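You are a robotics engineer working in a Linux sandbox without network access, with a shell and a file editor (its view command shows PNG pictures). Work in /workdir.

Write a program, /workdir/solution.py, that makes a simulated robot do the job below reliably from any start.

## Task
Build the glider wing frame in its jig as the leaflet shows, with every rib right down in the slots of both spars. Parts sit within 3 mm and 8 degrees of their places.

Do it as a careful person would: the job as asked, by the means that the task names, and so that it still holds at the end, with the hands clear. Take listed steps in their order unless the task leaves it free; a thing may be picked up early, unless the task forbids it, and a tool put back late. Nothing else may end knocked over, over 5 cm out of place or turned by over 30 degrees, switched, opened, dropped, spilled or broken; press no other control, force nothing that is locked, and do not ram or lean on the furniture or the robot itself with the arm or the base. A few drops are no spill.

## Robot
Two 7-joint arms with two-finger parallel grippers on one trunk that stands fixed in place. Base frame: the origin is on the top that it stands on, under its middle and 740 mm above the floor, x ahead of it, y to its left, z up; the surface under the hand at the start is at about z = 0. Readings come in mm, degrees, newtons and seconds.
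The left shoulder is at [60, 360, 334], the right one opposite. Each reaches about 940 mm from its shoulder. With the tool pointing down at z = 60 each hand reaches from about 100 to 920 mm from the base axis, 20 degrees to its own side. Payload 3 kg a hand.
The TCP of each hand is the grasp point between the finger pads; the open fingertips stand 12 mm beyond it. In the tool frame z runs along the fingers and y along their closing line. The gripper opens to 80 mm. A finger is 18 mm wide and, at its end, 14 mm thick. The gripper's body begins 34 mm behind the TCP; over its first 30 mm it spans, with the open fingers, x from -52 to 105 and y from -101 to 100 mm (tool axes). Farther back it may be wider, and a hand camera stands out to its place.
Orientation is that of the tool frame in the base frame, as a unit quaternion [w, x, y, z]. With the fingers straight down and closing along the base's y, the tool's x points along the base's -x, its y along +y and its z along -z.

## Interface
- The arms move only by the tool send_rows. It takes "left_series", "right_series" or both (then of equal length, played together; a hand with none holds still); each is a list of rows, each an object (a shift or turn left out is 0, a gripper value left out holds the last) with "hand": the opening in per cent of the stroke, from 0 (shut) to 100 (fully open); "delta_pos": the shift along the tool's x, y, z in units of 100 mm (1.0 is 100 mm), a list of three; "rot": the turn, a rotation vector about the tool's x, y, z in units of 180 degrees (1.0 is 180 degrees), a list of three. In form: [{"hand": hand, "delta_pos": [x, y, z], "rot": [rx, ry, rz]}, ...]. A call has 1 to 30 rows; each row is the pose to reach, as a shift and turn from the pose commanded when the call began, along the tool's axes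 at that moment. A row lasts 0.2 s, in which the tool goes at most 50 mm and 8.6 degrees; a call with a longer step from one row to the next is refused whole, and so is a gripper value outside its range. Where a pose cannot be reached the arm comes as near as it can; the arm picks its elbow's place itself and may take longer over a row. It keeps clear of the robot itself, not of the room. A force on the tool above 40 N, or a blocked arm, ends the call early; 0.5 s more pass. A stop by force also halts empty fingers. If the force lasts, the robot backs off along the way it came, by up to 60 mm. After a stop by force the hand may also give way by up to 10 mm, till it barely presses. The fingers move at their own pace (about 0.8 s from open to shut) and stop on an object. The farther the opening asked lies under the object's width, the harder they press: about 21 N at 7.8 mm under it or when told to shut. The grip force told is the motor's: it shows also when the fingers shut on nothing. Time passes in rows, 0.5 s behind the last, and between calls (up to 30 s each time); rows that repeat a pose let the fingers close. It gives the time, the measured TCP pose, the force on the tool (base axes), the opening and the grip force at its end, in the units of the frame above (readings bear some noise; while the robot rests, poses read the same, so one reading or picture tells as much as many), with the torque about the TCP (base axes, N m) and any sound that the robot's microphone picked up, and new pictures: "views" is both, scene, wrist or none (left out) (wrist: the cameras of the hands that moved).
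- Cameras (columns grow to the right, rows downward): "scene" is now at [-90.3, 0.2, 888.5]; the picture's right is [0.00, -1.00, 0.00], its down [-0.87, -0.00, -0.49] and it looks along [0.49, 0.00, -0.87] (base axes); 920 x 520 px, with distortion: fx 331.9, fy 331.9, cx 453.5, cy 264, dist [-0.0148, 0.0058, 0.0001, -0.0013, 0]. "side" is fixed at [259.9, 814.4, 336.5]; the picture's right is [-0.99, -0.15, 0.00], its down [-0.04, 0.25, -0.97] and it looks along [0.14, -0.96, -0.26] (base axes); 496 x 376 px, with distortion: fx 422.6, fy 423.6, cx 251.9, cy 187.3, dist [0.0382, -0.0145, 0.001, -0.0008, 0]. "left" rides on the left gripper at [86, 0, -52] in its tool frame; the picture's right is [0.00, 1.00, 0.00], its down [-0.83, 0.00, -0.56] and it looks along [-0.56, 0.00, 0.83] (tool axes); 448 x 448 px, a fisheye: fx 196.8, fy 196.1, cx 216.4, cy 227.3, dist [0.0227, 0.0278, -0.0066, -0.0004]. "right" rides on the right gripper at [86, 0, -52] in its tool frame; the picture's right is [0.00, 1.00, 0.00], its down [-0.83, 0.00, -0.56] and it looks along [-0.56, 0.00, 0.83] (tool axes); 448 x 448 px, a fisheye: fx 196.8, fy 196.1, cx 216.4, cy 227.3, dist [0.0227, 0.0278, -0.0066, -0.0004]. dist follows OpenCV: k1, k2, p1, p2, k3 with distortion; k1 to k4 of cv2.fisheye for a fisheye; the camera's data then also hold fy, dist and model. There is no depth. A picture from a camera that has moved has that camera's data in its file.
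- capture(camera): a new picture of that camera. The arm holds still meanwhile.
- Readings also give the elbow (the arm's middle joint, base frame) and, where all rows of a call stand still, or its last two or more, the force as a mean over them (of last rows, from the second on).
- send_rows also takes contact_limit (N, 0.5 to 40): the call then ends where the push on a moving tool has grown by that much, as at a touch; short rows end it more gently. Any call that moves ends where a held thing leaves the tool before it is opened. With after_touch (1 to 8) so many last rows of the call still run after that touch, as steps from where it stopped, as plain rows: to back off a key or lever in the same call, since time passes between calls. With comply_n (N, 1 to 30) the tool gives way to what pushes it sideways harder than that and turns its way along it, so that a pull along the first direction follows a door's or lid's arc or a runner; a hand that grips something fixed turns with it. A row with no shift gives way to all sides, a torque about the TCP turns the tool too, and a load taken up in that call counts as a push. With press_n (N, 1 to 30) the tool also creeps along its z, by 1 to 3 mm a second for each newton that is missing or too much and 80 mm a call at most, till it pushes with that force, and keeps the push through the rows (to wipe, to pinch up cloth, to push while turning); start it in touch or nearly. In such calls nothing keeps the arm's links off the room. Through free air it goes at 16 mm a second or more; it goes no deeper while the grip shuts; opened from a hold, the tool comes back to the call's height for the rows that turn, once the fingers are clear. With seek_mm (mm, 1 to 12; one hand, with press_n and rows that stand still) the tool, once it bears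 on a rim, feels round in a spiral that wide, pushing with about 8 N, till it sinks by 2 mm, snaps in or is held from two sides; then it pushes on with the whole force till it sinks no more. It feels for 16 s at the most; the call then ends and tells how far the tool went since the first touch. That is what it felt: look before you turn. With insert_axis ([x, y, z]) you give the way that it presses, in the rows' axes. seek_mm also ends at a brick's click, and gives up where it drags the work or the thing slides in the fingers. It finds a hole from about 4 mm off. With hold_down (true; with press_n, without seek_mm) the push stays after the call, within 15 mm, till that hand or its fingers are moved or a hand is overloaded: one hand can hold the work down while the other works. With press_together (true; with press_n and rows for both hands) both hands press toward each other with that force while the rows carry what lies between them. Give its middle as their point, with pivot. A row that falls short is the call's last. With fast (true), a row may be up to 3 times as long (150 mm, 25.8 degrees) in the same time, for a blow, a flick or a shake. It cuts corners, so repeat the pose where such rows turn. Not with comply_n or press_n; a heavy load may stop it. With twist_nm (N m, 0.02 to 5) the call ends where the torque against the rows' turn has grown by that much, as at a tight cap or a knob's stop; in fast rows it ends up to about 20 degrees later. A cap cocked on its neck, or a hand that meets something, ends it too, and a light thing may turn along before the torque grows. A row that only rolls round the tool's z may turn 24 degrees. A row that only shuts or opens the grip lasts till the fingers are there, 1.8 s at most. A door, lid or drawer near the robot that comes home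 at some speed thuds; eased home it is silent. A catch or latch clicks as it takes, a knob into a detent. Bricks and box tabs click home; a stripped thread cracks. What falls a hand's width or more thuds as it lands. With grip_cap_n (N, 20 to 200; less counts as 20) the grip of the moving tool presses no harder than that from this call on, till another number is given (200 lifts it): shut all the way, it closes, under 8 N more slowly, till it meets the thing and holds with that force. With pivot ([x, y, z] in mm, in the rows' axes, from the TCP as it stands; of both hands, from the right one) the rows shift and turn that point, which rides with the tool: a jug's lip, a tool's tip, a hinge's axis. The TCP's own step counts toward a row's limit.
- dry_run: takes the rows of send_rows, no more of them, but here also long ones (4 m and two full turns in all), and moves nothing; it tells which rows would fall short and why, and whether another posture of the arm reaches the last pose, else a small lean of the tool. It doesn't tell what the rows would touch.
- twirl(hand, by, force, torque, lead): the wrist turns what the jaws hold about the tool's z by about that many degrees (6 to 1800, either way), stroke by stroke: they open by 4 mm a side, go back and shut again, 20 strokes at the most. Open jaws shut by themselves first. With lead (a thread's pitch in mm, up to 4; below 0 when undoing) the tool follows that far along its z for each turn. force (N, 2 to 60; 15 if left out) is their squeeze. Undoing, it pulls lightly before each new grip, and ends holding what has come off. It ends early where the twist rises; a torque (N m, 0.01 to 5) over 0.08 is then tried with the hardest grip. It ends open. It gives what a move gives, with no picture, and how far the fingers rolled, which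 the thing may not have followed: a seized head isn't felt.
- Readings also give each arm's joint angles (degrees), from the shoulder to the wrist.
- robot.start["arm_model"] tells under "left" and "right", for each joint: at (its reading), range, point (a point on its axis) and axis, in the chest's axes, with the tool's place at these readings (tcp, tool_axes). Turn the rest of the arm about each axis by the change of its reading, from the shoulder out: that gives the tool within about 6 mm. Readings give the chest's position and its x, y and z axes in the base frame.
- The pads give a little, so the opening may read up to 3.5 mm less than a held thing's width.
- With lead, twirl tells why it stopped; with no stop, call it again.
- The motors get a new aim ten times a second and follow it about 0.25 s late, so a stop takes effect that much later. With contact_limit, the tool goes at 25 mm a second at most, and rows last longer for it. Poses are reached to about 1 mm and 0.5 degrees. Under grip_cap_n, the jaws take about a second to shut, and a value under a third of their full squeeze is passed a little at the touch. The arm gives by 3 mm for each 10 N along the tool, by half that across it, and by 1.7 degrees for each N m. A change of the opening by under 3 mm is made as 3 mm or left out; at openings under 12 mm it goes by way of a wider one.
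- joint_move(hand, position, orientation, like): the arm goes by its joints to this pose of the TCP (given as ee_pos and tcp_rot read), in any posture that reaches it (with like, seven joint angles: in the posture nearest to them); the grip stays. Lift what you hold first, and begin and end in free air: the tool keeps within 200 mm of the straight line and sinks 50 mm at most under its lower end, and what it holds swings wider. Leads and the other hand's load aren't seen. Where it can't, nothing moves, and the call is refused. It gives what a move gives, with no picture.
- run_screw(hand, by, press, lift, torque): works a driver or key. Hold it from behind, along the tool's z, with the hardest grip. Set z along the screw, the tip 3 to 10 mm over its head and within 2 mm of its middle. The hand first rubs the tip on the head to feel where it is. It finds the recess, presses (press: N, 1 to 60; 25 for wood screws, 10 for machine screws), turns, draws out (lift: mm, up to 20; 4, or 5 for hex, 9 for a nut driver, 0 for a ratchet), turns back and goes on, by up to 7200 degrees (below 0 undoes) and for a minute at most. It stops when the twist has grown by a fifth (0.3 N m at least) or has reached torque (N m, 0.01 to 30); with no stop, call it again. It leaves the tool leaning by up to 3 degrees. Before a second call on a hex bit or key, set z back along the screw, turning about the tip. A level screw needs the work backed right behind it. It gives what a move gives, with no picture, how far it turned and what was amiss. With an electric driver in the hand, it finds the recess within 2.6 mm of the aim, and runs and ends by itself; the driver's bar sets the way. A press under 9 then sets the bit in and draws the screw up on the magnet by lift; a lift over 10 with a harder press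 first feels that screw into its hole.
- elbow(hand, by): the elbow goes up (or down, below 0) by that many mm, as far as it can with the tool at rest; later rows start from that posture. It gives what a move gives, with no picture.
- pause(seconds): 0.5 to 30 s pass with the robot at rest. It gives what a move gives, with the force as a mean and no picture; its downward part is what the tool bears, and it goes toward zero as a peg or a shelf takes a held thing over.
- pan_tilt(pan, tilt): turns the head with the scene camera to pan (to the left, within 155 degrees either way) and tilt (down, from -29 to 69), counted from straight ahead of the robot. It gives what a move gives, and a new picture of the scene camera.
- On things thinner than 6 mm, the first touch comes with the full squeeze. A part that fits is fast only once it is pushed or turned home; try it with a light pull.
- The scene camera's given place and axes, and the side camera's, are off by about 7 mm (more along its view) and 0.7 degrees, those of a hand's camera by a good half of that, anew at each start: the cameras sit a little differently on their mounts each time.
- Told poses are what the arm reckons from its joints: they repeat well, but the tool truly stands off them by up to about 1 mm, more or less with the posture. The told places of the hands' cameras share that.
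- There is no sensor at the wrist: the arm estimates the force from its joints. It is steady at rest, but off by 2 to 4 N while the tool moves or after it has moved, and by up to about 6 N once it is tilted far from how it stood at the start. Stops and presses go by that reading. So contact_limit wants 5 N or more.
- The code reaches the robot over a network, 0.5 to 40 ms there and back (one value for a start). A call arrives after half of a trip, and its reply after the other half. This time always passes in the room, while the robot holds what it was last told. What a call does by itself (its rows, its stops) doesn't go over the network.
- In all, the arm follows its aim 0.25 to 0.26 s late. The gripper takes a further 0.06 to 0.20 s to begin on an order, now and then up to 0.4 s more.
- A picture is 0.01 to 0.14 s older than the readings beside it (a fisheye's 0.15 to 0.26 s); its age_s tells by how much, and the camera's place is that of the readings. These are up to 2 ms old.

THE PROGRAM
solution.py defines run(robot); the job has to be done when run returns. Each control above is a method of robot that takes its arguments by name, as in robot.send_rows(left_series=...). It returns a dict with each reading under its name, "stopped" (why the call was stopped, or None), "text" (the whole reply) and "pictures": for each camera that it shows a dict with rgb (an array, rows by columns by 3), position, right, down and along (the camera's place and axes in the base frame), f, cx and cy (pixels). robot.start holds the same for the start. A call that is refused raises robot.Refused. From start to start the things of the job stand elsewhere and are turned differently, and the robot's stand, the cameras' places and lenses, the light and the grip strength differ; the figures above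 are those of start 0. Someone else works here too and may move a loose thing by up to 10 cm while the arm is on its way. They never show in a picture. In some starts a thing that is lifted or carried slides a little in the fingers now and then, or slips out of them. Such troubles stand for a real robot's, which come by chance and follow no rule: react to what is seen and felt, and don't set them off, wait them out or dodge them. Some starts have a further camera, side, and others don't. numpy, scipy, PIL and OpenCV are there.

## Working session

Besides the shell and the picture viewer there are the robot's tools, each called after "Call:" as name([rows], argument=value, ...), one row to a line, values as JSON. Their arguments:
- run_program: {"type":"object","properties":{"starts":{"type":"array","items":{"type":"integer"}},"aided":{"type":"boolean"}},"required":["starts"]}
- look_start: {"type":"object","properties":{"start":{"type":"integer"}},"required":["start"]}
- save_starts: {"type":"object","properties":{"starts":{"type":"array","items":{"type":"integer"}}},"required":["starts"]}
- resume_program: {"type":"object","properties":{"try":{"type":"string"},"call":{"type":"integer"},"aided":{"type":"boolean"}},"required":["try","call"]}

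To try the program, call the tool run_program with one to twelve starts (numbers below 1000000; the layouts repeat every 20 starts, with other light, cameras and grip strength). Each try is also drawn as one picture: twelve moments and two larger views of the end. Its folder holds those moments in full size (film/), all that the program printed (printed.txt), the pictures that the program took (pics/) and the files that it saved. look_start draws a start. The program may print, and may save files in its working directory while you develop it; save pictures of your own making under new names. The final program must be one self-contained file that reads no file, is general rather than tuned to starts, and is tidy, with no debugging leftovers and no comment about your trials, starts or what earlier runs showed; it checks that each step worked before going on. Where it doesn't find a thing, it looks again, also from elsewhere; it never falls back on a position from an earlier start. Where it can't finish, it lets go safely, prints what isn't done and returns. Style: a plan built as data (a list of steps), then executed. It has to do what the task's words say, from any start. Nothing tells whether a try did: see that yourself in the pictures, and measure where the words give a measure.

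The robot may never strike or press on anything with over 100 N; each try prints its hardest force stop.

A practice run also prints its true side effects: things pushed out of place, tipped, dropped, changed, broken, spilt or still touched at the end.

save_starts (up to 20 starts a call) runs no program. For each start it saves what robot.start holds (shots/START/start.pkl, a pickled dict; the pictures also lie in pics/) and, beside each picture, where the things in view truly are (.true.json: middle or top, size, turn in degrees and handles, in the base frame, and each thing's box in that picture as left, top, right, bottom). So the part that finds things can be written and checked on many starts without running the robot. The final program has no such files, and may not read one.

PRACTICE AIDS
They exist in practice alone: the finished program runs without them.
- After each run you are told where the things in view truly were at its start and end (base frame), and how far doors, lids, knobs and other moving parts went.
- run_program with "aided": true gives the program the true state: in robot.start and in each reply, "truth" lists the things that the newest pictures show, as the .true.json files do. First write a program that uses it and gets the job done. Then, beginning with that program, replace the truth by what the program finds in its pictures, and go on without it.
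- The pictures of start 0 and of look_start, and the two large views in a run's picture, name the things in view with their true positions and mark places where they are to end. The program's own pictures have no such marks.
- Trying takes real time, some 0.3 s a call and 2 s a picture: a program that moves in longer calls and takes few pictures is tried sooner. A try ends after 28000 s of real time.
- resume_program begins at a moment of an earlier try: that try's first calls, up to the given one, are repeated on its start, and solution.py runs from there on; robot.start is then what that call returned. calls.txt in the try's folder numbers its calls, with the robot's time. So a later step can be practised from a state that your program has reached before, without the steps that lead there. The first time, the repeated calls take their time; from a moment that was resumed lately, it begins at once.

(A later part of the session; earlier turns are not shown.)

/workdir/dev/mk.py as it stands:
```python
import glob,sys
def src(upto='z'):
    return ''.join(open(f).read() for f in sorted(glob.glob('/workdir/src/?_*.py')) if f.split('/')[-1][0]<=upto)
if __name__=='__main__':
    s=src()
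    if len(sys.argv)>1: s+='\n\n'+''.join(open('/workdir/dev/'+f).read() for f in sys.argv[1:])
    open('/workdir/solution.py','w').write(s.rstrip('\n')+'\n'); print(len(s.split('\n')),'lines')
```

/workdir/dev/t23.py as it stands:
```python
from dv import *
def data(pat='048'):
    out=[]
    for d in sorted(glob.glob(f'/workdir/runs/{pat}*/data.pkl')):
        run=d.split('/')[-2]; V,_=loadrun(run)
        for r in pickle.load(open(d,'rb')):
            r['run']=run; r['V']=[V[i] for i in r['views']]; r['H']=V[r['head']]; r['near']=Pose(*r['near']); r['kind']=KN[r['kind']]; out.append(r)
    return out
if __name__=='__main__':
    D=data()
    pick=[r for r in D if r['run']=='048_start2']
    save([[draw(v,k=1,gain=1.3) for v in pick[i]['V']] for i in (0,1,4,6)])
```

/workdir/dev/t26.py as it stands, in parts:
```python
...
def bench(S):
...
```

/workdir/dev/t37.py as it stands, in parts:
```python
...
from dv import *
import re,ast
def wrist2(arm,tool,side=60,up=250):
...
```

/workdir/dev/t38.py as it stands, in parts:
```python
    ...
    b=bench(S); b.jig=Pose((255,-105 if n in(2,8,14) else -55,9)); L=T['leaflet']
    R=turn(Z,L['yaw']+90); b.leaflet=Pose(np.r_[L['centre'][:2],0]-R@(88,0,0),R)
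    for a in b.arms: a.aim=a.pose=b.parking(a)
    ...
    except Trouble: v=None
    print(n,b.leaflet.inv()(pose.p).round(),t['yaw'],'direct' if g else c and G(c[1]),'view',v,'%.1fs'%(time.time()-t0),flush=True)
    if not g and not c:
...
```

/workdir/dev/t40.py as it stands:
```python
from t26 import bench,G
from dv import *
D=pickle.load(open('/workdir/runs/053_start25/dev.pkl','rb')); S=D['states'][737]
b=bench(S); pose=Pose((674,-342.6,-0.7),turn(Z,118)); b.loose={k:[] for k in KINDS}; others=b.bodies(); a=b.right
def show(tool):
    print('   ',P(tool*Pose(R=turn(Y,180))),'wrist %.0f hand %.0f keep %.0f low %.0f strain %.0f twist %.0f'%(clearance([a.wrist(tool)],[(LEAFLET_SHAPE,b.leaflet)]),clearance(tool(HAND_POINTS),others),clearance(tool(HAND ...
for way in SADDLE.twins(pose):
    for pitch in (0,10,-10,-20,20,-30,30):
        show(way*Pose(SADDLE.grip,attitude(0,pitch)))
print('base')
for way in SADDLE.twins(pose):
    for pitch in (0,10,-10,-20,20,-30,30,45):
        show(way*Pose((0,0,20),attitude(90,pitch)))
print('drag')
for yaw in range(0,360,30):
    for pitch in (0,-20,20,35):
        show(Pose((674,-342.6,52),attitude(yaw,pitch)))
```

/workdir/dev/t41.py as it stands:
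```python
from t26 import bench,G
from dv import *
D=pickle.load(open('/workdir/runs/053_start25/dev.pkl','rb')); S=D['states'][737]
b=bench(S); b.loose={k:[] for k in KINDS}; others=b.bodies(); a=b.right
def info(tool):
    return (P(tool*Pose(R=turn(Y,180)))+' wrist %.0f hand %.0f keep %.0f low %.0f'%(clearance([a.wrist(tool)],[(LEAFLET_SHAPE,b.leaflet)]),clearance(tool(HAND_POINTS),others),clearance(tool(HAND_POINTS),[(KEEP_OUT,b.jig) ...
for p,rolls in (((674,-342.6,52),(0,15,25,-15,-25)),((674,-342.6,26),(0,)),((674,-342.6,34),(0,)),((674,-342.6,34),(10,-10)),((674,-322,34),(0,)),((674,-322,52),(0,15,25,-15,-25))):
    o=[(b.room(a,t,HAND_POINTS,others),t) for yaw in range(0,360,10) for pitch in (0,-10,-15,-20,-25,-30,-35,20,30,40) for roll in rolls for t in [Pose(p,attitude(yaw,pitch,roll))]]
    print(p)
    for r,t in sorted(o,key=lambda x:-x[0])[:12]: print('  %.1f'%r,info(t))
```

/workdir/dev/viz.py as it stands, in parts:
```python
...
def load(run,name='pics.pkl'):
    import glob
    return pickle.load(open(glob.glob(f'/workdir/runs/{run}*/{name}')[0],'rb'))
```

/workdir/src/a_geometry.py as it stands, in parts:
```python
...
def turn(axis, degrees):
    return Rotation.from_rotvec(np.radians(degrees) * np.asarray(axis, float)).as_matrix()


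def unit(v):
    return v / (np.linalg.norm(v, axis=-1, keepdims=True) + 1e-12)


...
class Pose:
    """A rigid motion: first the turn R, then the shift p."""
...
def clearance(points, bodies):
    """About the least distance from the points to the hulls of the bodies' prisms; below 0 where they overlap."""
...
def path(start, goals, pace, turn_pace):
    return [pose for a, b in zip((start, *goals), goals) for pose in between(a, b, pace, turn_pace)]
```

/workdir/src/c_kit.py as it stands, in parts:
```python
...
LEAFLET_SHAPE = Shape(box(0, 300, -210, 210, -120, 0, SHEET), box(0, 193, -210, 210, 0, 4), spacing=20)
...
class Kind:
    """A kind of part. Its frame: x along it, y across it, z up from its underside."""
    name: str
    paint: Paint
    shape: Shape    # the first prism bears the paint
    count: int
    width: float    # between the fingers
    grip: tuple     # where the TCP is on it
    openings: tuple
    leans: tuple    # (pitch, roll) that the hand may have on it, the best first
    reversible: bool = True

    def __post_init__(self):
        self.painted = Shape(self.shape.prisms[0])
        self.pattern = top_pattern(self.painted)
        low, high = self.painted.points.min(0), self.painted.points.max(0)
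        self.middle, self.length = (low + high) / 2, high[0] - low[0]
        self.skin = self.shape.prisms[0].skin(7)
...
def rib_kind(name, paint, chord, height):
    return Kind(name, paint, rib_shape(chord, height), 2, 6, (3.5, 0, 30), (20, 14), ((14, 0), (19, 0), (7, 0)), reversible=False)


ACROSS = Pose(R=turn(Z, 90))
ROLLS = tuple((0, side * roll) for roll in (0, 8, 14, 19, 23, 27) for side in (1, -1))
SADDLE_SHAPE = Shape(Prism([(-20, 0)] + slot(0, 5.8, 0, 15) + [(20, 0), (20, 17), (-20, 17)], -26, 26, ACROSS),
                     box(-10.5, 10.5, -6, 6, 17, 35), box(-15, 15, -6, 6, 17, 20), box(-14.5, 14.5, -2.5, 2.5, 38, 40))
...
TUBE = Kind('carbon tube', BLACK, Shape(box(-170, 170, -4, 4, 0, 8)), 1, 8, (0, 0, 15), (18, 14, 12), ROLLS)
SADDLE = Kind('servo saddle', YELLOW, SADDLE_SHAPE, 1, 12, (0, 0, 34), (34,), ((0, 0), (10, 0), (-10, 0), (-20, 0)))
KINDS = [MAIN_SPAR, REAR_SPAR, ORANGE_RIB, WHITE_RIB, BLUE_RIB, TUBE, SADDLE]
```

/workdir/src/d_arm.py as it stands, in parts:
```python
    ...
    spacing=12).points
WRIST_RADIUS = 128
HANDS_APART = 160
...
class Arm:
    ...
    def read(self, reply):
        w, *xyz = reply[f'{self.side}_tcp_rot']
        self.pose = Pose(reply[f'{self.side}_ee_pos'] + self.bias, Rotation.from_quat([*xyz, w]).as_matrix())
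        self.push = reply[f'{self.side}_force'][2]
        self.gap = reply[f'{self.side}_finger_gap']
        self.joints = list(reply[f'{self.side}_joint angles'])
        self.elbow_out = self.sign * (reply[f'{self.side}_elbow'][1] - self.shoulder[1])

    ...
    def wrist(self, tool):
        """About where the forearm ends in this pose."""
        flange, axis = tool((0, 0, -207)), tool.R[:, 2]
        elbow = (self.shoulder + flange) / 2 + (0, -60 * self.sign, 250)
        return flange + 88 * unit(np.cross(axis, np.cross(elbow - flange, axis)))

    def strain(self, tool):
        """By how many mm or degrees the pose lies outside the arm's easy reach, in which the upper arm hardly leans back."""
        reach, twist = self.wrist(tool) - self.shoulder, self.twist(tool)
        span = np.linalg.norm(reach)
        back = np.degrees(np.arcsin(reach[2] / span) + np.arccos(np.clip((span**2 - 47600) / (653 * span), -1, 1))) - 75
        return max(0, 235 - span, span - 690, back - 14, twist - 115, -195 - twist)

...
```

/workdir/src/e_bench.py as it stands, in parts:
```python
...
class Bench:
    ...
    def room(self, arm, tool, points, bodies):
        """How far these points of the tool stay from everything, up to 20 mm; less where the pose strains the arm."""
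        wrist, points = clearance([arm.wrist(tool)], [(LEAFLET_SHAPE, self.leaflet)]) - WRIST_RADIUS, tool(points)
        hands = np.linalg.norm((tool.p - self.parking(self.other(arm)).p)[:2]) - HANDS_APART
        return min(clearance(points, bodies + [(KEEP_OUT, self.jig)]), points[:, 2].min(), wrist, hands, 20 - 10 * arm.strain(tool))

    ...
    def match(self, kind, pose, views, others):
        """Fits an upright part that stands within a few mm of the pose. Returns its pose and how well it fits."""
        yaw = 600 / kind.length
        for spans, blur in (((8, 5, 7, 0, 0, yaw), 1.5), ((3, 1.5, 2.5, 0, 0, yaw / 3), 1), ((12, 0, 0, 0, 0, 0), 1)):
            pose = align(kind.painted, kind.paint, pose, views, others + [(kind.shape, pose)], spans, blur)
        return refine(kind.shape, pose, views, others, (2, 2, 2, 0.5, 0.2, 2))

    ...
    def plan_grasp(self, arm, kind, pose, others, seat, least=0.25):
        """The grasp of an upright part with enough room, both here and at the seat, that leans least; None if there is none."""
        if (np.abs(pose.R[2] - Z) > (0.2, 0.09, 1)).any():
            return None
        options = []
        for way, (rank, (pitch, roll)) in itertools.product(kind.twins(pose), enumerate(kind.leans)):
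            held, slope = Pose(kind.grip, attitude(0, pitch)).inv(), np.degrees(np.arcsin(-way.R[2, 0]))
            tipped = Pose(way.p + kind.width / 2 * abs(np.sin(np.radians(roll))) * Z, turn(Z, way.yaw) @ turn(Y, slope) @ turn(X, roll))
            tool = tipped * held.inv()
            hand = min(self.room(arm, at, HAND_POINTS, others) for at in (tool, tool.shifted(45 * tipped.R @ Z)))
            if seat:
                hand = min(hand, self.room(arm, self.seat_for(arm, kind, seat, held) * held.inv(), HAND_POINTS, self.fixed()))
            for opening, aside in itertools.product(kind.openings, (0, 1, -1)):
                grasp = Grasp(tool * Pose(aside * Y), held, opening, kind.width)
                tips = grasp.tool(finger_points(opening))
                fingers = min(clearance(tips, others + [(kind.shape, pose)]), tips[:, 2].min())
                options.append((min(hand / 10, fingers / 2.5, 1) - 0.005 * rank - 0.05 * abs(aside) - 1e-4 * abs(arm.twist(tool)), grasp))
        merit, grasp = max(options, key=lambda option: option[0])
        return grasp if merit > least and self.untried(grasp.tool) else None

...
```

```bash
cd /workdir/dev && cat > t42.py <<'E'
from t26 import bench
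from dv import *
import re,ast
res=[];err=[]
def est(arm,tool,side=60,up=250):
    flange,axis=tool((0,0,-207)),tool.R[:,2]
    elbow=(arm.shoulder+flange)/2+(0,-side*arm.sign,up)
    hinge=unit(np.cross(axis,elbow-flange))
    return flange+88*np.cross(hinge,axis),hinge
for d in sorted(glob.glob('/workdir/runs/0[45]*/trace.txt')):
    run=d.split('/')[-2]
    if run[:3]<'043' or not os.path.exists(d[:-9]+'dev.pkl'): continue
    D=pickle.load(open(d[:-9]+'dev.pkl','rb')); S=[s for s in D['states'].values() if s['leaflet']]
    if not S: continue
    b=bench(S[-1]); log=open(d[:-9]+'log.txt').read()
    for l in open(d):
        m=re.match(r'(\d+) (\w+) ([\d.]+) (\[.*?\]) (\[.*?\]) elbow (\[.*?\]) (\[.*?\])',l)
        if not m: continue
        n,h=int(m[1]),m[2]; p,q,e,j=[np.array(ast.literal_eval(m[i])) for i in (4,5,6,7)]
        if p[0]<440: continue
        tool=Pose(p,Rotation.from_quat([*q[1:],q[0]]).as_matrix()); arm=getattr(b,h)
        o=tool.R@(np.cos(np.radians(j[6])),arm.sign*np.sin(np.radians(j[6])),0)
        t=tool((0,0,-207))+88*o; hinge=np.cross(tool.R[:,2],o)
        w,hh=est(arm,tool)
        L=[(LEAFLET_SHAPE,b.leaflet)]
        c=[round(clearance([x],L)) for x in (t+80*hinge,t,w+80*hh,w)]
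        if c[1]<170: res.append((c,run,n,h,p.round().tolist(),j.round().tolist(),hinge.round(2).tolist(),hh.round(2).tolist(),'LEANT' if re.search(r'call %d .*leant'%n,log) else ''))
seen=set()
for r in sorted(res):
    if (r[1],r[3],r[2]//15) in seen and not r[-1]: continue
    seen.add((r[1],r[3],r[2]//15)); print(r)
    if len(seen)>20: break
E
sed -i 's/^import re,ast/import re,ast,os/' t42.py; python t42.py | cut -c1-220; python - <<'E'
import pickle
s=pickle.load(open('/workdir/shots/0/start.pkl','rb'))
print(s['arm_model'])
E
```

```text
([39, 108, 43, 111], '043_start25', 667, 'right', [674.0, -342.0, 33.0], [11.0, 43.0, -14.0, 101.0, 35.0, 52.0, -144.0], [0.45, 0.87, 0.2], [0.42, 0.88, 0.21], '')
([41, 110, 44, 113], '043_start25', 666, 'right', [674.0, -343.0, 33.0], [10.0, 43.0, -14.0, 101.0, 35.0, 52.0, -144.0], [0.46, 0.86, 0.21], [0.43, 0.88, 0.22], 'LEANT')
([51, 107, 48, 93], '043_start24', 75, 'right', [781.0, -367.0, 107.0], [-2.0, 46.0, 1.0, 84.0, -1.0, 50.0, -90.0], [-0.0, 1.0, -0.0], [0.17, 0.98, -0.0], 'LEANT')
([51, 110, 67, 123], '051_start24', 716, 'right', [676.0, -325.0, 20.0], [22.0, 44.0, -24.0, 107.0, 66.0, 45.0, -129.0], [0.74, 0.58, 0.33], [0.6, 0.71, 0.38], 'LEANT')
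([61, 118, 66, 122], '051_start30', 661, 'right', [673.0, -319.0, 20.0], [9.0, 40.0, -6.0, 112.0, 40.0, 27.0, -99.0], [0.5, 0.83, 0.25], [0.45, 0.86, 0.25], '')
([74, 133, 82, 140], '053_start50', 699, 'right', [673.0, -323.0, 22.0], [3.0, 40.0, -1.0, 112.0, 55.0, 29.0, -115.0], [0.7, 0.61, 0.38], [0.62, 0.68, 0.4], '')
([76, 141, 74, 138], '051_start32', 1101, 'right', [725.0, -393.0, 82.0], [5.0, 45.0, -13.0, 90.0, 24.0, 58.0, 37.0], [0.34, 0.93, 0.15], [0.37, 0.92, 0.14], '')
([80, 132, 102, 150], '051_start28', 699, 'right', [620.0, -379.0, 21.0], [1.0, 34.0, -2.0, 123.0, 74.0, 21.0, -119.0], [0.89, 0.28, 0.37], [0.73, 0.54, 0.41], '')
([80, 133, 99, 148], '051_start35', 699, 'right', [637.0, -334.0, 21.0], [5.0, 36.0, -2.0, 120.0, 69.0, 22.0, -118.0], [0.83, 0.41, 0.37], [0.68, 0.61, 0.41], '')
([80, 148, 78, 145], '051_start32', 1087, 'right', [716.0, -399.0, 82.0], [4.0, 43.0, -12.0, 92.0, 23.0, 57.0, 36.0], [0.35, 0.93, 0.14], [0.38, 0.91, 0.14], '')
([82, 143, 117, 170], '053_start37', 815, 'right', [643.0, -423.0, 34.0], [29.0, 41.0, -30.0, 120.0, 45.0, 20.0, -8.0], [0.58, 0.81, 0.02], [0.25, 0.97, -0.04], '')
([83, 146, 95, 154], '051_start35', 744, 'right', [598.0, -357.0, 33.0], [20.0, 37.0, -22.0, 115.0, 35.0, 50.0, -163.0], [0.48, 0.87, 0.09], [0.38, 0.91, 0.12], '')
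([83, 148, 84, 150], '048_start13', 458, 'right', [710.0, -384.0, 88.0], [10.0, 40.0, -16.0, 100.0, 32.0, 50.0, 57.0], [0.44, 0.87, 0.2], [0.43, 0.88, 0.2], '')
([84, 127, 87, 129], '043_start23', 631, 'right', [651.0, -337.0, 34.0], [19.0, 37.0, -16.0, 116.0, 19.0, 29.0, -89.0], [0.19, 0.98, -0.0], [0.16, 0.99, -0.0], '')
([86, 144, 99, 152], '051_start28', 779, 'right', [599.0, -406.0, 33.0], [17.0, 35.0, -22.0, 120.0, 32.0, 38.0, 16.0], [0.49, 0.87, 0.05], [0.38, 0.92, 0.07], '')
([86, 144, 99, 152], '051_start28', 780, 'right', [599.0, -406.0, 33.0], [17.0, 35.0, -22.0, 120.0, 32.0, 38.0, 16.0], [0.49, 0.87, 0.05], [0.38, 0.92, 0.07], '')
([89, 164, 89, 164], '053_start25', 1065, 'right', [721.0, -449.0, 100.0], [8.0, 39.0, -18.0, 99.0, 16.0, 44.0, 89.0], [0.3, 0.95, 0.0], [0.3, 0.95, 0.0], '')
([89, 164, 89, 164], '053_start25', 1245, 'right', [721.0, -449.0, 100.0], [8.0, 39.0, -18.0, 100.0, 16.0, 44.0, 90.0], [0.3, 0.95, 0.0], [0.3, 0.95, 0.0], '')
([90, 157, 88, 154], '051_start28', 720, 'right', [703.0, -437.0, 84.0], [-2.0, 39.0, -8.0, 101.0, 26.0, 47.0, 58.0], [0.46, 0.86, 0.21], [0.49, 0.85, 0.2], '')
([90, 164, 89, 164], '053_start25', 1019, 'right', [720.0, -449.0, 100.0], [8.0, 39.0, -17.0, 100.0, 16.0, 44.0, 90.0], [0.3, 0.96, -0.0], [0.3, 0.95, -0.0], '')
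([91, 149, 90, 144], '048_start5', 482, 'right', [794.0, -403.0, 70.0], [1.0, 56.0, -10.0, 72.0, 26.0, 59.0, 61.0], [0.34, 0.91, 0.21], [0.41, 0.89, 0.21], '')
([91, 165, 90, 164], '053_start25', 792, 'right', [721.0, -449.0, 101.0], [7.0, 39.0, -16.0, 100.0, 15.0, 44.0, 90.0], [0.29, 0.96, 0.0], [0.3, 0.95, 0.0], '')
{'left': {'at': [8.74, 12.41, 4.82, 112.23, -1.27, 55.44, 14.12], 'range': [[-164.0, 164.0], [-99.0, 99.0], [-164.0, 164.0], [6.0, 174.0], [-164.0, 164.0], [-33.0, 179.0], [-209.0, 119.0]], 'point': [[60.0, 360.0, 0.0], [60.0, 360.0, 0.0], [127.1, 349.7, 308.6], [205.4, 330.6, 291.0], [557.8, 243.5, 140.8], [557.8, 243.5, 140.8], [643.0, 222.0, 33.8]], 'axis': [[0.0, 0.0, -1.0], [0.152, 0.9884, 0.0], [-0.2125, 0.0327, -0.9766], [0.2326, 0.9724, -0.0181], [-0.7982, 0.2015, 0.5678], [0.2448, 0.9696, 0.0001], [0.0006, -0.0002, 1.0]], 'slides': [False, False, False, False, False, False, False], 'tcp': [643.0, 222.1, -66.2], 'tool_axes': [[-1.0, 0.0008, 0.0006], [0.0008, 1.0, 0.0002], [-0.0006, 0.0002, -1.0]]}, 'right': {'at': [4.82, 2.63, 3.26, 115.6, -0.17, 61.75, 8.11], 'range': [[-164.0, 164.0], [-99.0, 99.0], [-164.0, 164.0], [6.0, 174.0], [-164.0, 164.0], [-33.0, 179.0], [-209.0, 119.0]], 'point': [[60.0, -360.0, 0.0], [60.0, -360.0, 0.0], [74.5, -358.8, 315.7], [156.1, -347.2, 311.9], [529.6, -293.9, 203.0], [529.6, -293.9, 203.0], [616.8, -281.4, 96.0]], 'axis': [[0.0, 0.0, 1.0], [-0.0841, 0.9965, 0.0], [0.0458, 0.0039, 0.9989], [-0.1406, 0.9901, 0.0026], [0.8721, 0.1251, -0.473], [-0.142, 0.9899, 0.0], [0.0004, 0.0001, -1.0]], 'slides': [False, False, False, False, False, False, False], 'tcp': [616.8, -281.3, -4.0], 'tool_axes': [[-1.0, -0.0009, -0.0004], [-0.0009, 1.0, 0.0001], [0.0004, 0.0001, -1.0]]}}
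```

```bash
cd /workdir/dev && cat > t43.py <<'E'
from t26 import bench
from dv import *
import re,ast,os
def est(arm,tool,side,up,back=0):
    flange,axis=tool((0,0,-207)),tool.R[:,2]
    w=flange
    for _ in range(3):
        elbow=(arm.shoulder+w)/2+(0,-side*arm.sign,up)
        hinge=unit(np.cross(axis,elbow-w))
        w=flange+88*np.cross(hinge,axis)
    return w,hinge
def est1(arm,tool,side,up):
    flange,axis=tool((0,0,-207)),tool.R[:,2]
    elbow=(arm.shoulder+flange)/2+(0,-side*arm.sign,up)
    hinge=unit(np.cross(axis,elbow-flange))
    return flange+88*np.cross(hinge,axis),hinge
rows=[]
for d in sorted(glob.glob('/workdir/runs/0[45]*/trace.txt')):
    run=d.split('/')[-2]
    if run[:3]<'047' or not os.path.exists(d[:-9]+'dev.pkl'): continue
    D=pickle.load(open(d[:-9]+'dev.pkl','rb')); S=[s for s in D['states'].values() if s['leaflet']]
    if not S: continue
    b=bench(S[-1]); seen=set()
    for l in open(d):
        m=re.match(r'(\d+) (\w+) ([\d.]+) (\[.*?\]) (\[.*?\]) elbow (\[.*?\]) (\[.*?\])',l)
        if not m: continue
        n,h=int(m[1]),m[2]; p,q,e,j=[np.array(ast.literal_eval(m[i])) for i in (4,5,6,7)]
        if p[0]<520 or h!='right' or p[2]>110: continue
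        key=tuple((p/20).round())+tuple((q*10).round())
        if key in seen: continue
        seen.add(key)
        tool=Pose(p,Rotation.from_quat([*q[1:],q[0]]).as_matrix()); arm=getattr(b,h)
        o=tool.R@(np.cos(np.radians(j[6])),arm.sign*np.sin(np.radians(j[6])),0)
        t=tool((0,0,-207))+88*o; hinge=np.cross(tool.R[:,2],o)
        L=[(LEAFLET_SHAPE,b.leaflet)]
        c=clearance([t+80*hinge],L)
        if c<130: rows.append((arm,tool,L,c,t+80*hinge,j))
print(len(rows))
for side in (0,30,60,90):
    for up in (250,320,400,480):
        E=np.array([clearance([w+80*h],L)-c for arm,tool,L,c,t,j in rows for w,h in [est1(arm,tool,side,up)]])
        print(side,up,np.percentile(E,[0,10,50,90,100]).round(),E.std().round(1))
E
python t43.py
```

```text
91
0 250 [-2.  3. 17. 48. 98.] 20.6
0 320 [-4.  1. 13. 48. 99.] 20.7
0 400 [ -9.   0.  10.  40. 114.] 22.6
0 480 [-14.  -3.   6.  41. 125.] 25.7
30 250 [-12.  -6.   9.  38.  75.] 18.0
30 320 [-12.  -6.   5.  38.  63.] 16.1
30 400 [-17.  -7.   3.  19.  50.] 13.2
30 480 [-22. -10.   0.  22.  53.] 14.3
60 250 [-21. -15.   2.  29.  56.] 16.4
60 320 [-21. -15.   0.  26.  39.] 14.1
60 400 [-25. -15.  -4.  10.  37.] 12.2
60 480 [-29. -17.  -5.   9.  39.] 12.5
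90 250 [-30. -23.  -3.  20.  42.] 16.1
90 320 [-30. -24.  -5.  13.  27.] 13.9
90 400 [-32. -24.  -7.   6.  25.] 12.4
90 480 [-36. -25.  -9.   1.  25.] 12.3
```

```bash
cd /workdir/dev && cat >> t43.py <<'E'
print()
for H in ([(60,400)],[(30,400),(90,400)],[(60,300),(60,500)],[(20,400),(100,400)],[(60,400),(120,400)],[(90,350)],[(0,500),(90,350)]):
    E=np.array([min(clearance([w+80*h],L) for s,u in H for w,h in [est1(arm,tool,s,u)])-c for arm,tool,L,c,t,j in rows])
    print(H,np.percentile(E,[0,10,50,90,100]).round(),E.std().round(1))
for arm,tool,L,c,t,j in sorted(rows,key=lambda r:r[3])[:40]:
    w,h=est1(arm,tool,60,400); print(round(c),round(clearance([w+80*h],L)),round(clearance([w],L)),P(tool*Pose(R=turn(Y,180))),j.round())
E
python t43.py | tail -48
```

```text
[(60, 400)] [-25. -15.  -4.  10.  37.] 12.2
[(30, 400), (90, 400)] [-32. -24.  -7.   6.  25.] 12.4
[(60, 300), (60, 500)] [-30. -18.  -5.   9.  36.] 12.5
[(20, 400), (100, 400)] [-34. -27.  -8.   5.  21.] 12.7
[(60, 400), (120, 400)] [-39. -32. -12.   3.  14.] 13.5
[(90, 350)] [-30. -24.  -6.  10.  24.] 13.2
[(0, 500), (90, 350)] [-30. -24.  -7.  10.  24.] 12.7
51 55 113 [ 675.7 -324.8   19.8][ -0.2 -25.1  79.4] [  22.   44.  -24.  107.   66.   45. -129.]
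59 62 120 [ 675.6 -326.    35.2][ -0.2 -25.1  79.4] [  22.   42.  -24.  108.   65.   46. -128.]
61 55 113 [ 672.7 -319.4   19.5][ -0.1 -14.7  68.6] [  9.  40.  -6. 112.  40.  27. -99.]
70 63 119 [ 672.3 -319.1   34.3][ -0.1 -14.7  68.6] [ 10.  38.  -6. 113.  39.  28. -98.]
76 76 132 [ 676.5 -325.6   66.1][ -0.3 -25.1  79.4] [  23.   39.  -26.  110.   62.   47. -125.]
76 72 129 [ 673.3 -323.2   21.4][  0.1 -25.2  68.4] [   2.   40.    0.  112.   54.   29. -115.]
80 76 142 [ 715.6 -399.4   81.7][  0.1  14.1 -55.9] [  4.  43. -12.  92.  23.  57.  36.]
80 83 136 [ 636.7 -334.5   20.7][ -0.3 -25.   57. ] [   5.   36.   -2.  120.   69.   22. -118.]
81 76 134 [ 672.2 -322.7   36.7][ -0.2 -24.7  68.3] [   4.   38.   -2.  113.   54.   30. -114.]
82 119 171 [ 643.2 -423.1   33.7][  0.1  -9.5 -27.6] [ 29.  41. -30. 120.  45.  20.  -8.]
83 88 139 [ 620.8 -378.    26.3][  0.  -24.9  49.1] [   2.   34.   -2.  123.   73.   21. -118.]
83 90 151 [ 598.3 -357.2   33.3][  0.1 -18.6 135.1] [  20.   37.  -22.  115.   35.   50. -163.]
84 80 144 [ 710.1 -384.    88.1][ -0.1  14.  -83.1] [ 10.  40. -16. 100.  32.  50.  57.]
86 96 150 [ 598.6 -406.5   33. ][  0.2   9.5 -45. ] [ 17.  35. -22. 120.  32.  38.  16.]
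87 85 143 [ 628.3 -375.6   33.4][ -0.    9.8 -57.3] [ 10.  36. -12. 116.  26.  37.  35.]
89 78 132 [ 672.8 -319.    65.4][  0.1 -15.2  68.5] [ 10.  34.  -7. 115.  37.  30. -96.]
90 90 143 [ 637.  -334.4   35.7][  0.2 -24.8  57.1] [   6.   34.   -3.  121.   66.   24. -115.]
90 84 148 [ 702.9 -436.9   83.7][  0.1  14.  -85.6] [ -2.  39.  -8. 101.  26.  47.  58.]
91 91 139 [ 794.7 -403.3   70.5][  0.3  14.  -80.8] [  1.  56. -10.  72.  26.  59.  61.]
92 95 160 [ 650.3 -421.2   84. ][ -0.1  13.9 -90.2] [ 16.  34. -26. 113.  41.  45.  52.]
92 87 156 [ 674.1 -391.6   86.9][  0.2  14.  -50.9] [  8.  37. -14. 103.  24.  53.  30.]
92 97 162 [ 649.4 -423.6   84.4][  0.   13.9 -90.7] [ 19.  34. -29. 113.  44.  46.  51.]
93 89 164 [ 720.8 -449.8  100. ][   0.    -0.2 -106.9] [  4.  39. -14. 100.  12.  43.  92.]
93 89 149 [ 650.6 -373.    93.3][  0.2  14.1 -42.1] [ 12.  33. -16. 108.  22.  53.  24.]
94 89 149 [ 649.5 -372.9   92.8][  0.1  14.1 -42. ] [ 12.  33. -16. 108.  22.  53.  24.]
95 94 163 [ 705.  -436.8  103.9][  0.1   0.2 -72.9] [ 10.  36. -18. 104.  16.  42.  56.]
97 89 146 [ 672.3 -322.8   65.6][  0.2 -25.3  68.1] [   3.   34.   -2.  115.   51.   32. -111.]
97 91 165 [ 720.1 -450.8  100.2][   0.2    0.  -107.2] [  2.  38. -10. 100.   9.  43.  94.]
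98 98 163 [ 793.9 -454.   105.9][   0.1    0.1 -103.4] [  8.  52. -20.  76.  20.  55.  86.]
98 75 134 [ 650.6 -335.4   33.8][ 0.1 -9.9 78.3] [ -3.  36.   5. 118.  16.  26. -92.]
99 98 135 [ 625.9 -335.4   34.3][  0.2  -9.7 109.3] [  14.   35.  -13.  118.   30.   34. -132.]
103 104 151 [ 593.3 -355.5   28.5][  0.1 -25.1  -0.2] [  20.   36.  -10.  121.  124.    1. -111.]
105 118 177 [ 613.2 -408.6   85.2][ 0.2 13.9 -0.3] [ 26.  34. -32. 114.  21.  53. -19.]
105 109 156 [ 594.4 -356.    37. ][  0.1 -25.1  -0.2] [  18.   34.   -8.  121.  122.   -1. -110.]
105 107 146 [ 794.5 -403.7   95.5][  0.1  14.  -80.9] [  1.  53. -10.  73.  25.  61.  62.]
106 115 155 [ 599.8 -406.7   28.7][ 0.2 -0.1 44.7] [ 16.  33. -19. 126.  26.  24. -68.]
107 109 176 [ 727.5 -403.8   84.5][ -0.3  14.2 -44.9] [ 23.  53. -38.  85.  42.  68.  17.]
107 110 176 [ 722.1 -403.7   90.8][ -0.3  14.3 -45. ] [ 21.  50. -35.  87.  38.  67.  18.]
107 116 156 [ 600.2 -406.9   31.6][ 0.2 -0.1 44.7] [ 17.  33. -19. 126.  26.  25. -68.]
108 136 210 [ 676.6 -442.8  103.2][ -0.3  -0.2 -90. ] [ 40.  47. -52. 108.  48.  50.  54.]
```

```bash
cd /workdir && cp -r src /tmp/src_bak9 && python - <<'E'
import re
p='src/d_arm.py'; s=open(p).read()
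s=s.replace("WRIST_RADIUS = 128","WRIST_RADIUS = 60")
s=s.replace('''        """About where the forearm ends in this pose."""
        flange, axis = tool((0, 0, -207)), tool.R[:, 2]
        elbow = (self.shoulder + flange) / 2 + (0, -60 * self.sign, 250)
        return flange + 88 * unit(np.cross(axis, np.cross(elbow - flange, axis)))
''','''        """About where the forearm ends in this pose: the middle of the wrist's hinge, and its two ends."""
        flange, axis = tool((0, 0, -207)), tool.R[:, 2]
        elbow = (self.shoulder + flange) / 2 + (0, -60 * self.sign, 400)
        hinge = unit(np.cross(axis, elbow - flange))
        return flange + 88 * np.cross(hinge, axis) + np.outer((0, -80, 80), hinge)
''')
s=s.replace("reach, twist = self.wrist(tool) - self.shoulder,","reach, twist = self.wrist(tool)[0] - self.shoulder,")
open(p,'w').write(s)
p='src/e_bench.py'; s=open(p).read()
s=s.replace("clearance([arm.wrist(tool)], [(LEAFLET_SHAPE","clearance(arm.wrist(tool), [(LEAFLET_SHAPE")
open(p,'w').write(s)
E
cd dev; sed -i 's/R@(88,0,0)/R@(96.5,0,0)/; s/clearance(\[a.wrist(tool)\]/clearance(a.wrist(tool)/' t38.py t40.py t41.py; (python t38.py 0/2 > /tmp/a.txt & python t38.py 1/2 > /tmp/b.txt; wait; cat /tmp/a.txt /tmp/b.txt | cut -c1-260); python t41.py
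```

```text
0 [  62. -319.    0.] -166.0 direct view [ 617.9 -397.7   95. ][  0.  -0. -76.] 0.5s
2 [  41. -364.    0.] -132.0 direct view [ 589.5 -464.2   95. ][  0.  -0. -42.] 0.5s
4 [ 117. -257.    0.] 94.0 [ 673.3 -329.9   26.2][  0. -30.  66.] open 64 w 40.0 held [-10.2   0.   26.2][  0. -30.   0.] view [ 605.8 -392.9   76.4][  0.  14. -86.] 1.4s
6 [  -3. -277.    0.] 46.0 direct view [ 491.  -248.    76.4][ 0. 14. 91.] 0.5s
8 [  88. -280.    0.] -41.0 [ 624. -374.   18.][ 0. -0. 64.] open 68 w 52.0 held [ 0. -0. 18.][ 0. -0. 90.] view [ 510.6 -377.3   95. ][  0.  -0. 139.] 0.6s
10 [ 130. -287.    0.] 159.0 [ 671.  -324.7   26.2][  0. -25.  69.] open 62 w 52.0 held [ 0.   8.2 26.2][  0. -25. -90.] view [ 568.6 -358.9   95. ][  0.  -0. 159.] 1.5s
12 [  72. -315.    0.] 124.0 direct view [ 622.9 -376.7   95. ][ 0. -0. 34.] 0.5s
14 [  60. -311.    0.] -13.0 [ 611. -416.   18.][ 0.  0. 49.] open 76 w 52.0 held [ 0. -0. 18.][ 0. -0. 90.] view [ 650.7 -451.5   76.4][ 0. 14. 32.] 0.8s
16 [-104. -206.    0.] 1.0 direct view [ 490.5 -135.8   76.4][ 0. 14. 46.] 0.5s
18 [ -12. -283.    0.] -55.0 direct view [ 543.8 -344.6   95. ][ 0. -0. 35.] 0.5s
1 [  94. -292.    0.] 123.0 direct view [ 646.  -392.1   76.4][  0.  14. -12.] 0.5s
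3 [ 114. -308.    0.] 78.0 direct view [ 616.2 -376.4   76.4][ -0.  14. -57.] 0.5s
5 [ 124. -277.    0.] -62.0 [ 674. -343.   23.][  0.  -0. 103.] open 56 w 40.0 held [ 0.  0. 23.][  0.  -0. 180.] view [ 688.1 -400.8   95. ][  0.   0. -17.] 2.1s
7 [   1. -269.    0.] 124.0 [ 548. -330.   18.][ 0. -0. 34.] open 62 w 52.0 held [ 0.  0. 18.][  0.  -0. -90.] view [ 553.9 -323.7   95. ][ 0. -0. 34.] 0.6s
9 [  60. -334.    0.] -179.0 direct view [ 667.9 -402.7   95. ][ 0. -0. 46.] 0.5s
11 [  72. -274.    0.] -71.0 direct view [ 630.8 -395.3   95. ][  0.  -0. -26.] 0.5s
13 [  82. -272.    0.] 85.0 direct view [ 602.4 -371.3   76.4][ -0.  14. -50.] 0.5s
15 [  90. -275.    0.] 147.0 [ 636.7 -335.1   21.7][  0. -25.  57.] open 62 w 52.0 held [ 0.   6.1 21.7][  0. -25. -90.] view [ 528.2 -349.1   95. ][  0.  -0. 147.] 0.9s
17 [  19. -270.    0.] -18.0 [ 568.  -342.    20.2][ -0. -15.  57.] open 68 w 52.0 held [ 0.  -3.1 20.2][  0. -15.  90.] view [ 569.8 -330.5   95. ][ 0. -0. 72.] 0.9s
19 [  74. -272.    0.] 13.0 [ 625.7 -231.1   20.2][  0. -15. 103.] open 62 w 52.0 held [ 0.  -3.1 20.2][  0. -15.  90.] view [ 700.5 -335.5   76.4][  0.  14. -32.] 0.7s
(674, -342.6, 52)
  18.0 [ 674.  -342.6   52. ][-15. -10.  90.] wrist 79 hand 18 keep 25 low 58
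  16.2 [ 674.  -342.6   52. ][-25. -15. 130.] wrist 78 hand 16 keep 20 low 39
  14.9 [ 674.  -342.6   52. ][-15. -10. 100.] wrist 75 hand 20 keep 25 low 58
  14.8 [ 674.  -342.6   52. ][-25. -20. 130.] wrist 85 hand 22 keep 15 low 37
  14.7 [ 674.  -342.6   52. ][-15. -15.  80.] wrist 75 hand 19 keep 20 low 56
  14.7 [ 674.  -342.6   52. ][ 25. -20.  50.] wrist 75 hand 20 keep 15 low 37
  14.6 [ 674.  -342.6   52. ][-25. -15. 120.] wrist 78 hand 26 keep 15 low 39
  14.4 [ 674.  -342.6   52. ][-15. -10.  80.] wrist 83 hand 14 keep 28 low 58
  13.2 [ 674.  -342.6   52. ][ 15. -25.  50.] wrist 76 hand 13 keep 15 low 45
  12.9 [ 674.  -342.6   52. ][-25. -15. 100.] wrist 73 hand 26 keep 13 low 39
  12.7 [ 674.  -342.6   52. ][-25. -10. 120.] wrist 73 hand 20 keep 23 low 41
  12.4 [ 674.  -342.6   52. ][-15.  -0. 110.] wrist 88 hand 12 keep 44 low 62
(674, -342.6, 26)
  15.4 [ 674.  -342.6   26. ][  0.  40. -50.] wrist 75 hand 17 keep 16 low 23
  9.1 [ 674.  -342.6   26. ][ 0. -0. 90.] wrist 69 hand 11 keep 27 low 60
  9.0 [ 674.  -342.6   26. ][  0.  -0. 100.] wrist 69 hand 9 keep 27 low 60
  8.7 [ 674.  -342.6   26. ][ 0. -0. 80.] wrist 69 hand 9 keep 27 low 59
  8.5 [ 674.  -342.6   26. ][  0.  -0. 110.] wrist 69 hand 9 keep 30 low 60
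  5.8 [ 674.  -342.6   26. ][  0. -30.  60.] wrist 70 hand 13 keep 6 low 11
  4.7 [ 674.  -342.6   26. ][ 0. -0. 70.] wrist 69 hand 5 keep 30 low 59
  4.1 [ 674.  -342.6   26. ][ -0.  40. -60.] wrist 88 hand 14 keep 4 low 23
  0.9 [ 674.  -342.6   26. ][  0. -35.  50.] wrist 84 hand 2 keep 16 low 1
  0.9 [ 674.  -342.6   26. ][ -0. -35.  60.] wrist 87 hand 16 keep 5 low 1
  0.9 [ 674.  -342.6   26. ][  0. -35. 120.] wrist 71 hand 29 keep 6 low 1
  0.1 [ 674.  -342.6   26. ][  0. -35. 130.] wrist 60 hand 15 keep 17 low 1
(674, -342.6, 34)
  16.3 [ 674.  -342.6   34. ][  0.  40. -50.] wrist 77 hand 16 keep 19 low 31
  10.5 [ 674.  -342.6   34. ][ 0. -0. 90.] wrist 73 hand 11 keep 32 low 68
  9.0 [ 674.  -342.6   34. ][  0.  -0. 100.] wrist 73 hand 9 keep 33 low 68
  8.7 [ 674.  -342.6   34. ][ 0. -0. 80.] wrist 73 hand 9 keep 33 low 68
  7.3 [ 674.  -342.6   34. ][  0.  -0. 110.] wrist 73 hand 7 keep 36 low 68
  5.8 [ 674.  -342.6   34. ][  0. -30.  60.] wrist 73 hand 13 keep 6 low 19
  5.5 [ 674.  -342.6   34. ][  0. -35. 120.] wrist 72 hand 26 keep 6 low 9
  5.2 [ 674.  -342.6   34. ][ -0. -35.  60.] wrist 90 hand 16 keep 5 low 9
  5.0 [ 674.  -342.6   34. ][ 0. -0. 70.] wrist 73 hand 5 keep 35 low 68
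  4.1 [ 674.  -342.6   34. ][ -0.  40. -60.] wrist 89 hand 14 keep 4 low 31
  2.8 [ 674.  -342.6   34. ][  0. -10.  70.] wrist 63 hand 13 keep 19 low 60
  1.9 [ 674.  -342.6   34. ][  0. -35.  50.] wrist 86 hand 2 keep 16 low 9
(674, -342.6, 34)
  12.1 [ 674.  -342.6   34. ][-10. -10.  80.] wrist 72 hand 15 keep 17 low 48
  11.3 [ 674.  -342.6   34. ][-10.  -0. 110.] wrist 81 hand 11 keep 33 low 52
  10.3 [ 674.  -342.6   34. ][-10.   0.  90.] wrist 90 hand 10 keep 31 low 52
  10.3 [ 674.  -342.6   34. ][-10.  -0. 100.] wrist 85 hand 10 keep 31 low 52
  9.7 [ 674.  -342.6   34. ][ 10. -30.  50.] wrist 79 hand 11 keep 10 low 18
  8.2 [ 674.  -342.6   34. ][-10.  40. -70.] wrist 86 hand 8 keep 9 low 30
  8.1 [ 674.  -342.6   34. ][-10.  40. -60.] wrist 72 hand 8 keep 26 low 30
  8.0 [ 674.  -342.6   34. ][-10. -10.  90.] wrist 68 hand 18 keep 15 low 48
  8.0 [ 674.  -342.6   34. ][ 10.  40. -40.] wrist 87 hand 9 keep 8 low 30
  7.6 [ 674.  -342.6   34. ][-10. -15.  70.] wrist 68 hand 10 keep 16 low 45
  7.1 [ 674.  -342.6   34. ][-10. -10.  70.] wrist 77 hand 7 keep 22 low 48
  6.9 [ 674.  -342.6   34. ][-10. -35. 130.] wrist 82 hand 19 keep 7 low 8
(674, -322, 34)
  8.9 [ 674. -322.   34.][  0. -35.  70.] wrist 74 hand 11 keep 18 low 9
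  8.9 [ 674. -322.   34.][  0. -35.  80.] wrist 73 hand 23 keep 13 low 9
  8.9 [ 674. -322.   34.][  0. -35.  90.] wrist 70 hand 24 keep 12 low 9
  5.3 [ 674. -322.   34.][  0. -35. 100.] wrist 65 hand 23 keep 13 low 9
  0.0 [ 674. -322.   34.][  0. -30.  70.] wrist 60 hand 7 keep 19 low 19
  -0.7 [ 674. -322.   34.][ -0. -35. 110.] wrist 59 hand 21 keep 18 low 9
  -1.8 [ 674. -322.   34.][  0. -10.  90.] wrist 59 hand -2 keep 35 low 60
  -1.8 [ 674. -322.   34.][  0. -15.  70.] wrist 59 hand -2 keep 33 low 50
  -1.9 [ 674. -322.   34.][ -0. -35.  60.] wrist 74 hand -2 keep 26 low 9
  -2.1 [ 674. -322.   34.][ -0. -30.  80.] wrist 58 hand 17 keep 14 low 19
  -3.0 [ 674. -322.   34.][  0. -10.  80.] wrist 62 hand -3 keep 35 low 60
  -3.7 [ 674. -322.   34.][  0. -10.  70.] wrist 65 hand -4 keep 37 low 60
(674, -322, 52)
  17.9 [ 674. -322.   52.][-25. -25. 110.] wrist 80 hand 18 keep 19 low 35
  16.8 [ 674. -322.   52.][-25. -25. 120.] wrist 79 hand 17 keep 20 low 35
  16.0 [ 674. -322.   52.][-15. -30.  90.] wrist 76 hand 16 keep 20 low 35
  15.7 [ 674. -322.   52.][-25. -30. 100.] wrist 90 hand 19 keep 16 low 31
  15.0 [ 674. -322.   52.][-25. -35.  90.] wrist 102 hand 19 keep 15 low 22
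  15.0 [ 674. -322.   52.][-15. -30. 100.] wrist 75 hand 20 keep 17 low 35
  14.8 [ 674. -322.   52.][ 25. -30.  60.] wrist 79 hand 22 keep 15 low 31
  14.7 [ 674. -322.   52.][-25. -30. 110.] wrist 91 hand 23 keep 15 low 31
  14.7 [ 674. -322.   52.][-25. -30. 120.] wrist 89 hand 23 keep 15 low 31
  14.3 [ 674. -322.   52.][-25. -30.  90.] wrist 88 hand 14 keep 20 low 31
  14.2 [ 674. -322.   52.][-25. -25. 100.] wrist 79 hand 14 keep 21 low 35
  14.1 [ 674. -322.   52.][  0. -35.  80.] wrist 78 hand 23 keep 14 low 27
```

```bash
cd /workdir && python - <<'E'
p='src/c_kit.py'; s=open(p).read()
s=s.replace("leans: tuple    # (pitch, roll) that the hand may have on it, the best first","leans: tuple    # (pitch, roll, yaw) that the hand may have on it, the best first")
s=s.replace("(20, 14), ((14, 0), (19, 0), (7, 0)), reversible=False)","(20, 14), PITCHES, reversible=False)")
s=s.replace("ROLLS = tuple((0, side * roll) for roll in (0, 8, 14, 19, 23, 27) for side in (1, -1))\n",
"""PITCHES = [(pitch, 0, 0) for pitch in (14, 19, 7)]
ROLLS = [(0, side * roll, 0) for roll in (0, 8, 14, 19, 23, 27) for side in (1, -1)]
ANY_LEANS = sorted(itertools.product((0, 10, -10, -20, -28), (0, 10, -10), (0, 15, -15, 28, -28)), key=lambda lean: np.abs(lean) @ (1, 2, 1))
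""")
s=s.replace("(34,), ((0, 0), (10, 0), (-10, 0), (-20, 0)))","(34,), ANY_LEANS)")
s=s.replace("    leans: tuple ","    leans: list  ")
open(p,'w').write(s)
p='src/e_bench.py'; s=open(p).read()
s=s.replace("for way, (rank, (pitch, roll)) in","for way, (rank, (pitch, roll, yaw)) in")
s=s.replace("* Z, turn(Z, way.yaw) @ turn(Y, slope) @ turn(X, roll))","* Z, turn(Z, way.yaw + yaw) @ turn(Y, slope) @ turn(X, roll))")
open(p,'w').write(s)
E
cd dev; sed -i "s/'direct' if g else c and G(c\[1\]),'view'/('DIRECT '+G(g)+' room %.0f'%b.room(b.right,g.tool,HAND_POINTS,others)) if g else c and G(c[1])+' room %.0f'%b.room(b.right,c[1].tool,HAND_POINTS,others),'view'/" t38.py;  (python t38.py 0/2 > /tmp/a.txt & python t38.py 1/2 > /tmp/b.txt; wait; cat /tmp/a.txt /tmp/b.txt | cut -c1-260)
```

```text
0 [  62. -319.    0.] -166.0 DIRECT [ 614. -390.   34.][ 0.  0. 29.] open 34 w 12.0 held [-0.  0. 34.][ 0. -0.  0.] room 10 view [ 617.9 -397.7   95. ][  0.  -0. -76.] 1.5s
2 [  41. -364.    0.] -132.0 DIRECT [ 582. -460.   34.][ 0.  0. 48.] open 34 w 12.0 held [-0.  0. 34.][ 0. -0.  0.] room 13 view [ 589.5 -464.2   95. ][  0.  -0. -42.] 1.5s
4 [ 117. -257.    0.] 94.0 DIRECT [ 667.1 -320.5   34.4][-11.3 -27.5  99.3] open 34 w 12.0 held [ 0.  0. 34.][  0. -28.   0.] room 9 view [ 605.8 -392.9   76.4][  0.  14. -86.] 1.5s
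6 [  -3. -277.    0.] 46.0 DIRECT [ 548. -368.   34.][ 0. -0. 46.] open 34 w 12.0 held [-0.  0. 34.][ 0. -0.  0.] room 20 view [ 491.  -248.    76.4][ 0. 14. 91.] 1.5s
8 [  88. -280.    0.] -41.0 DIRECT [ 624. -374.   34.][ -0. -10. 111.] open 34 w 12.0 held [-0.  0. 34.][  0. -10.   0.] room 16 view [ 510.6 -377.3   95. ][  0.  -0. 139.] 1.5s
10 [ 130. -287.    0.] 159.0 [ 671.  -324.7   26.2][  0. -25.  69.] open 62 w 52.0 held [ 0.   8.2 26.2][  0. -25. -90.] room 12 view [ 568.6 -358.9   95. ][  0.  -0. 159.] 2.4s
12 [  72. -315.    0.] 124.0 DIRECT [ 617. -383.   34.][  0.  -0. -56.] open 34 w 12.0 held [-0.  0. 34.][ 0. -0.  0.] room 18 view [ 622.9 -376.7   95. ][ 0. -0. 34.] 1.5s
14 [  60. -311.    0.] -13.0 DIRECT [ 611. -416.   34.][  0.  10. -41.] open 34 w 12.0 held [ 0.  0. 34.][ 0. 10.  0.] room 13 view [ 650.7 -451.5   76.4][ 0. 14. 32.] 1.5s
16 [-104. -206.    0.] 1.0 DIRECT [ 446. -261.   34.][ 0. -0.  1.] open 34 w 12.0 held [-0.  0. 34.][ 0. -0.  0.] room 20 view [ 490.5 -135.8   76.4][ 0. 14. 46.] 1.5s
18 [ -12. -283.    0.] -55.0 DIRECT [ 538. -351.   34.][  0.  -0. -70.] open 34 w 12.0 held [-0.  0. 34.][ 0. -0.  0.] room 12 view [ 543.8 -344.6   95. ][ 0. -0. 35.] 1.5s
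1 [  94. -292.    0.] 123.0 DIRECT [ 642. -339.   34.][  0. -10. 123.] open 34 w 12.0 held [-0.  0. 34.][  0. -10.   0.] room 11 view [ 646.  -392.1   76.4][  0.  14. -12.] 1.5s
3 [ 114. -308.    0.] 78.0 DIRECT [ 651. -336.   34.][ 0. -0. 78.] open 34 w 12.0 held [-0.  0. 34.][ 0. -0.  0.] room 20 view [ 616.2 -376.4   76.4][ -0.  14. -57.] 1.5s
5 [ 124. -277.    0.] -62.0 DIRECT [ 674. -343.   34.][  0.  -0. 103.] open 34 w 12.0 held [-0.  0. 34.][ 0. -0.  0.] room 10 view [ 688.1 -400.8   95. ][  0.   0. -17.] 1.5s
7 [   1. -269.    0.] 124.0 DIRECT [ 548. -330.   34.][  0.  10. -71.] open 34 w 12.0 held [ 0.  0. 34.][ 0. 10.  0.] room 11 view [ 553.9 -323.7   95. ][ 0. -0. 34.] 1.5s
9 [  60. -334.    0.] -179.0 DIRECT [ 610. -389.   34.][ 0. -0.  1.] open 34 w 12.0 held [-0.  0. 34.][ 0. -0.  0.] room 14 view [ 667.9 -402.7   95. ][ 0. -0. 46.] 1.5s
11 [  72. -274.    0.] -71.0 DIRECT [ 626. -336.   34.][  0. -10. 109.] open 34 w 12.0 held [-0.  0. 34.][  0. -10.   0.] room 14 view [ 630.8 -395.3   95. ][  0.  -0. -26.] 1.4s
13 [  82. -272.    0.] 85.0 DIRECT [ 632. -327.   34.][  0. -10.  85.] open 34 w 12.0 held [-0.  0. 34.][  0. -10.   0.] room 16 view [ 602.4 -371.3   76.4][ -0.  14. -50.] 1.4s
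15 [  90. -275.    0.] 147.0 DIRECT [ 635.7 -332.4   34.7][-10.2  -9.8 120.8] open 34 w 12.0 held [-0.  0. 34.][  0. -10.   0.] room 8 view [ 528.2 -349.1   95. ][  0.  -0. 147.] 1.4s
17 [  19. -270.    0.] -18.0 DIRECT [ 569. -339.   34.][  0. -20.  10.] open 34 w 12.0 held [-0.  0. 34.][  0. -20.   0.] room 16 view [ 569.8 -330.5   95. ][ 0. -0. 72.] 1.5s
19 [  74. -272.    0.] 13.0 DIRECT [ 625. -228.   34.][ -0. -28.  41.] open 34 w 12.0 held [ 0.  0. 34.][  0. -28.   0.] room 7 view [ 700.5 -335.5   76.4][  0.  14. -32.] 1.5s
```

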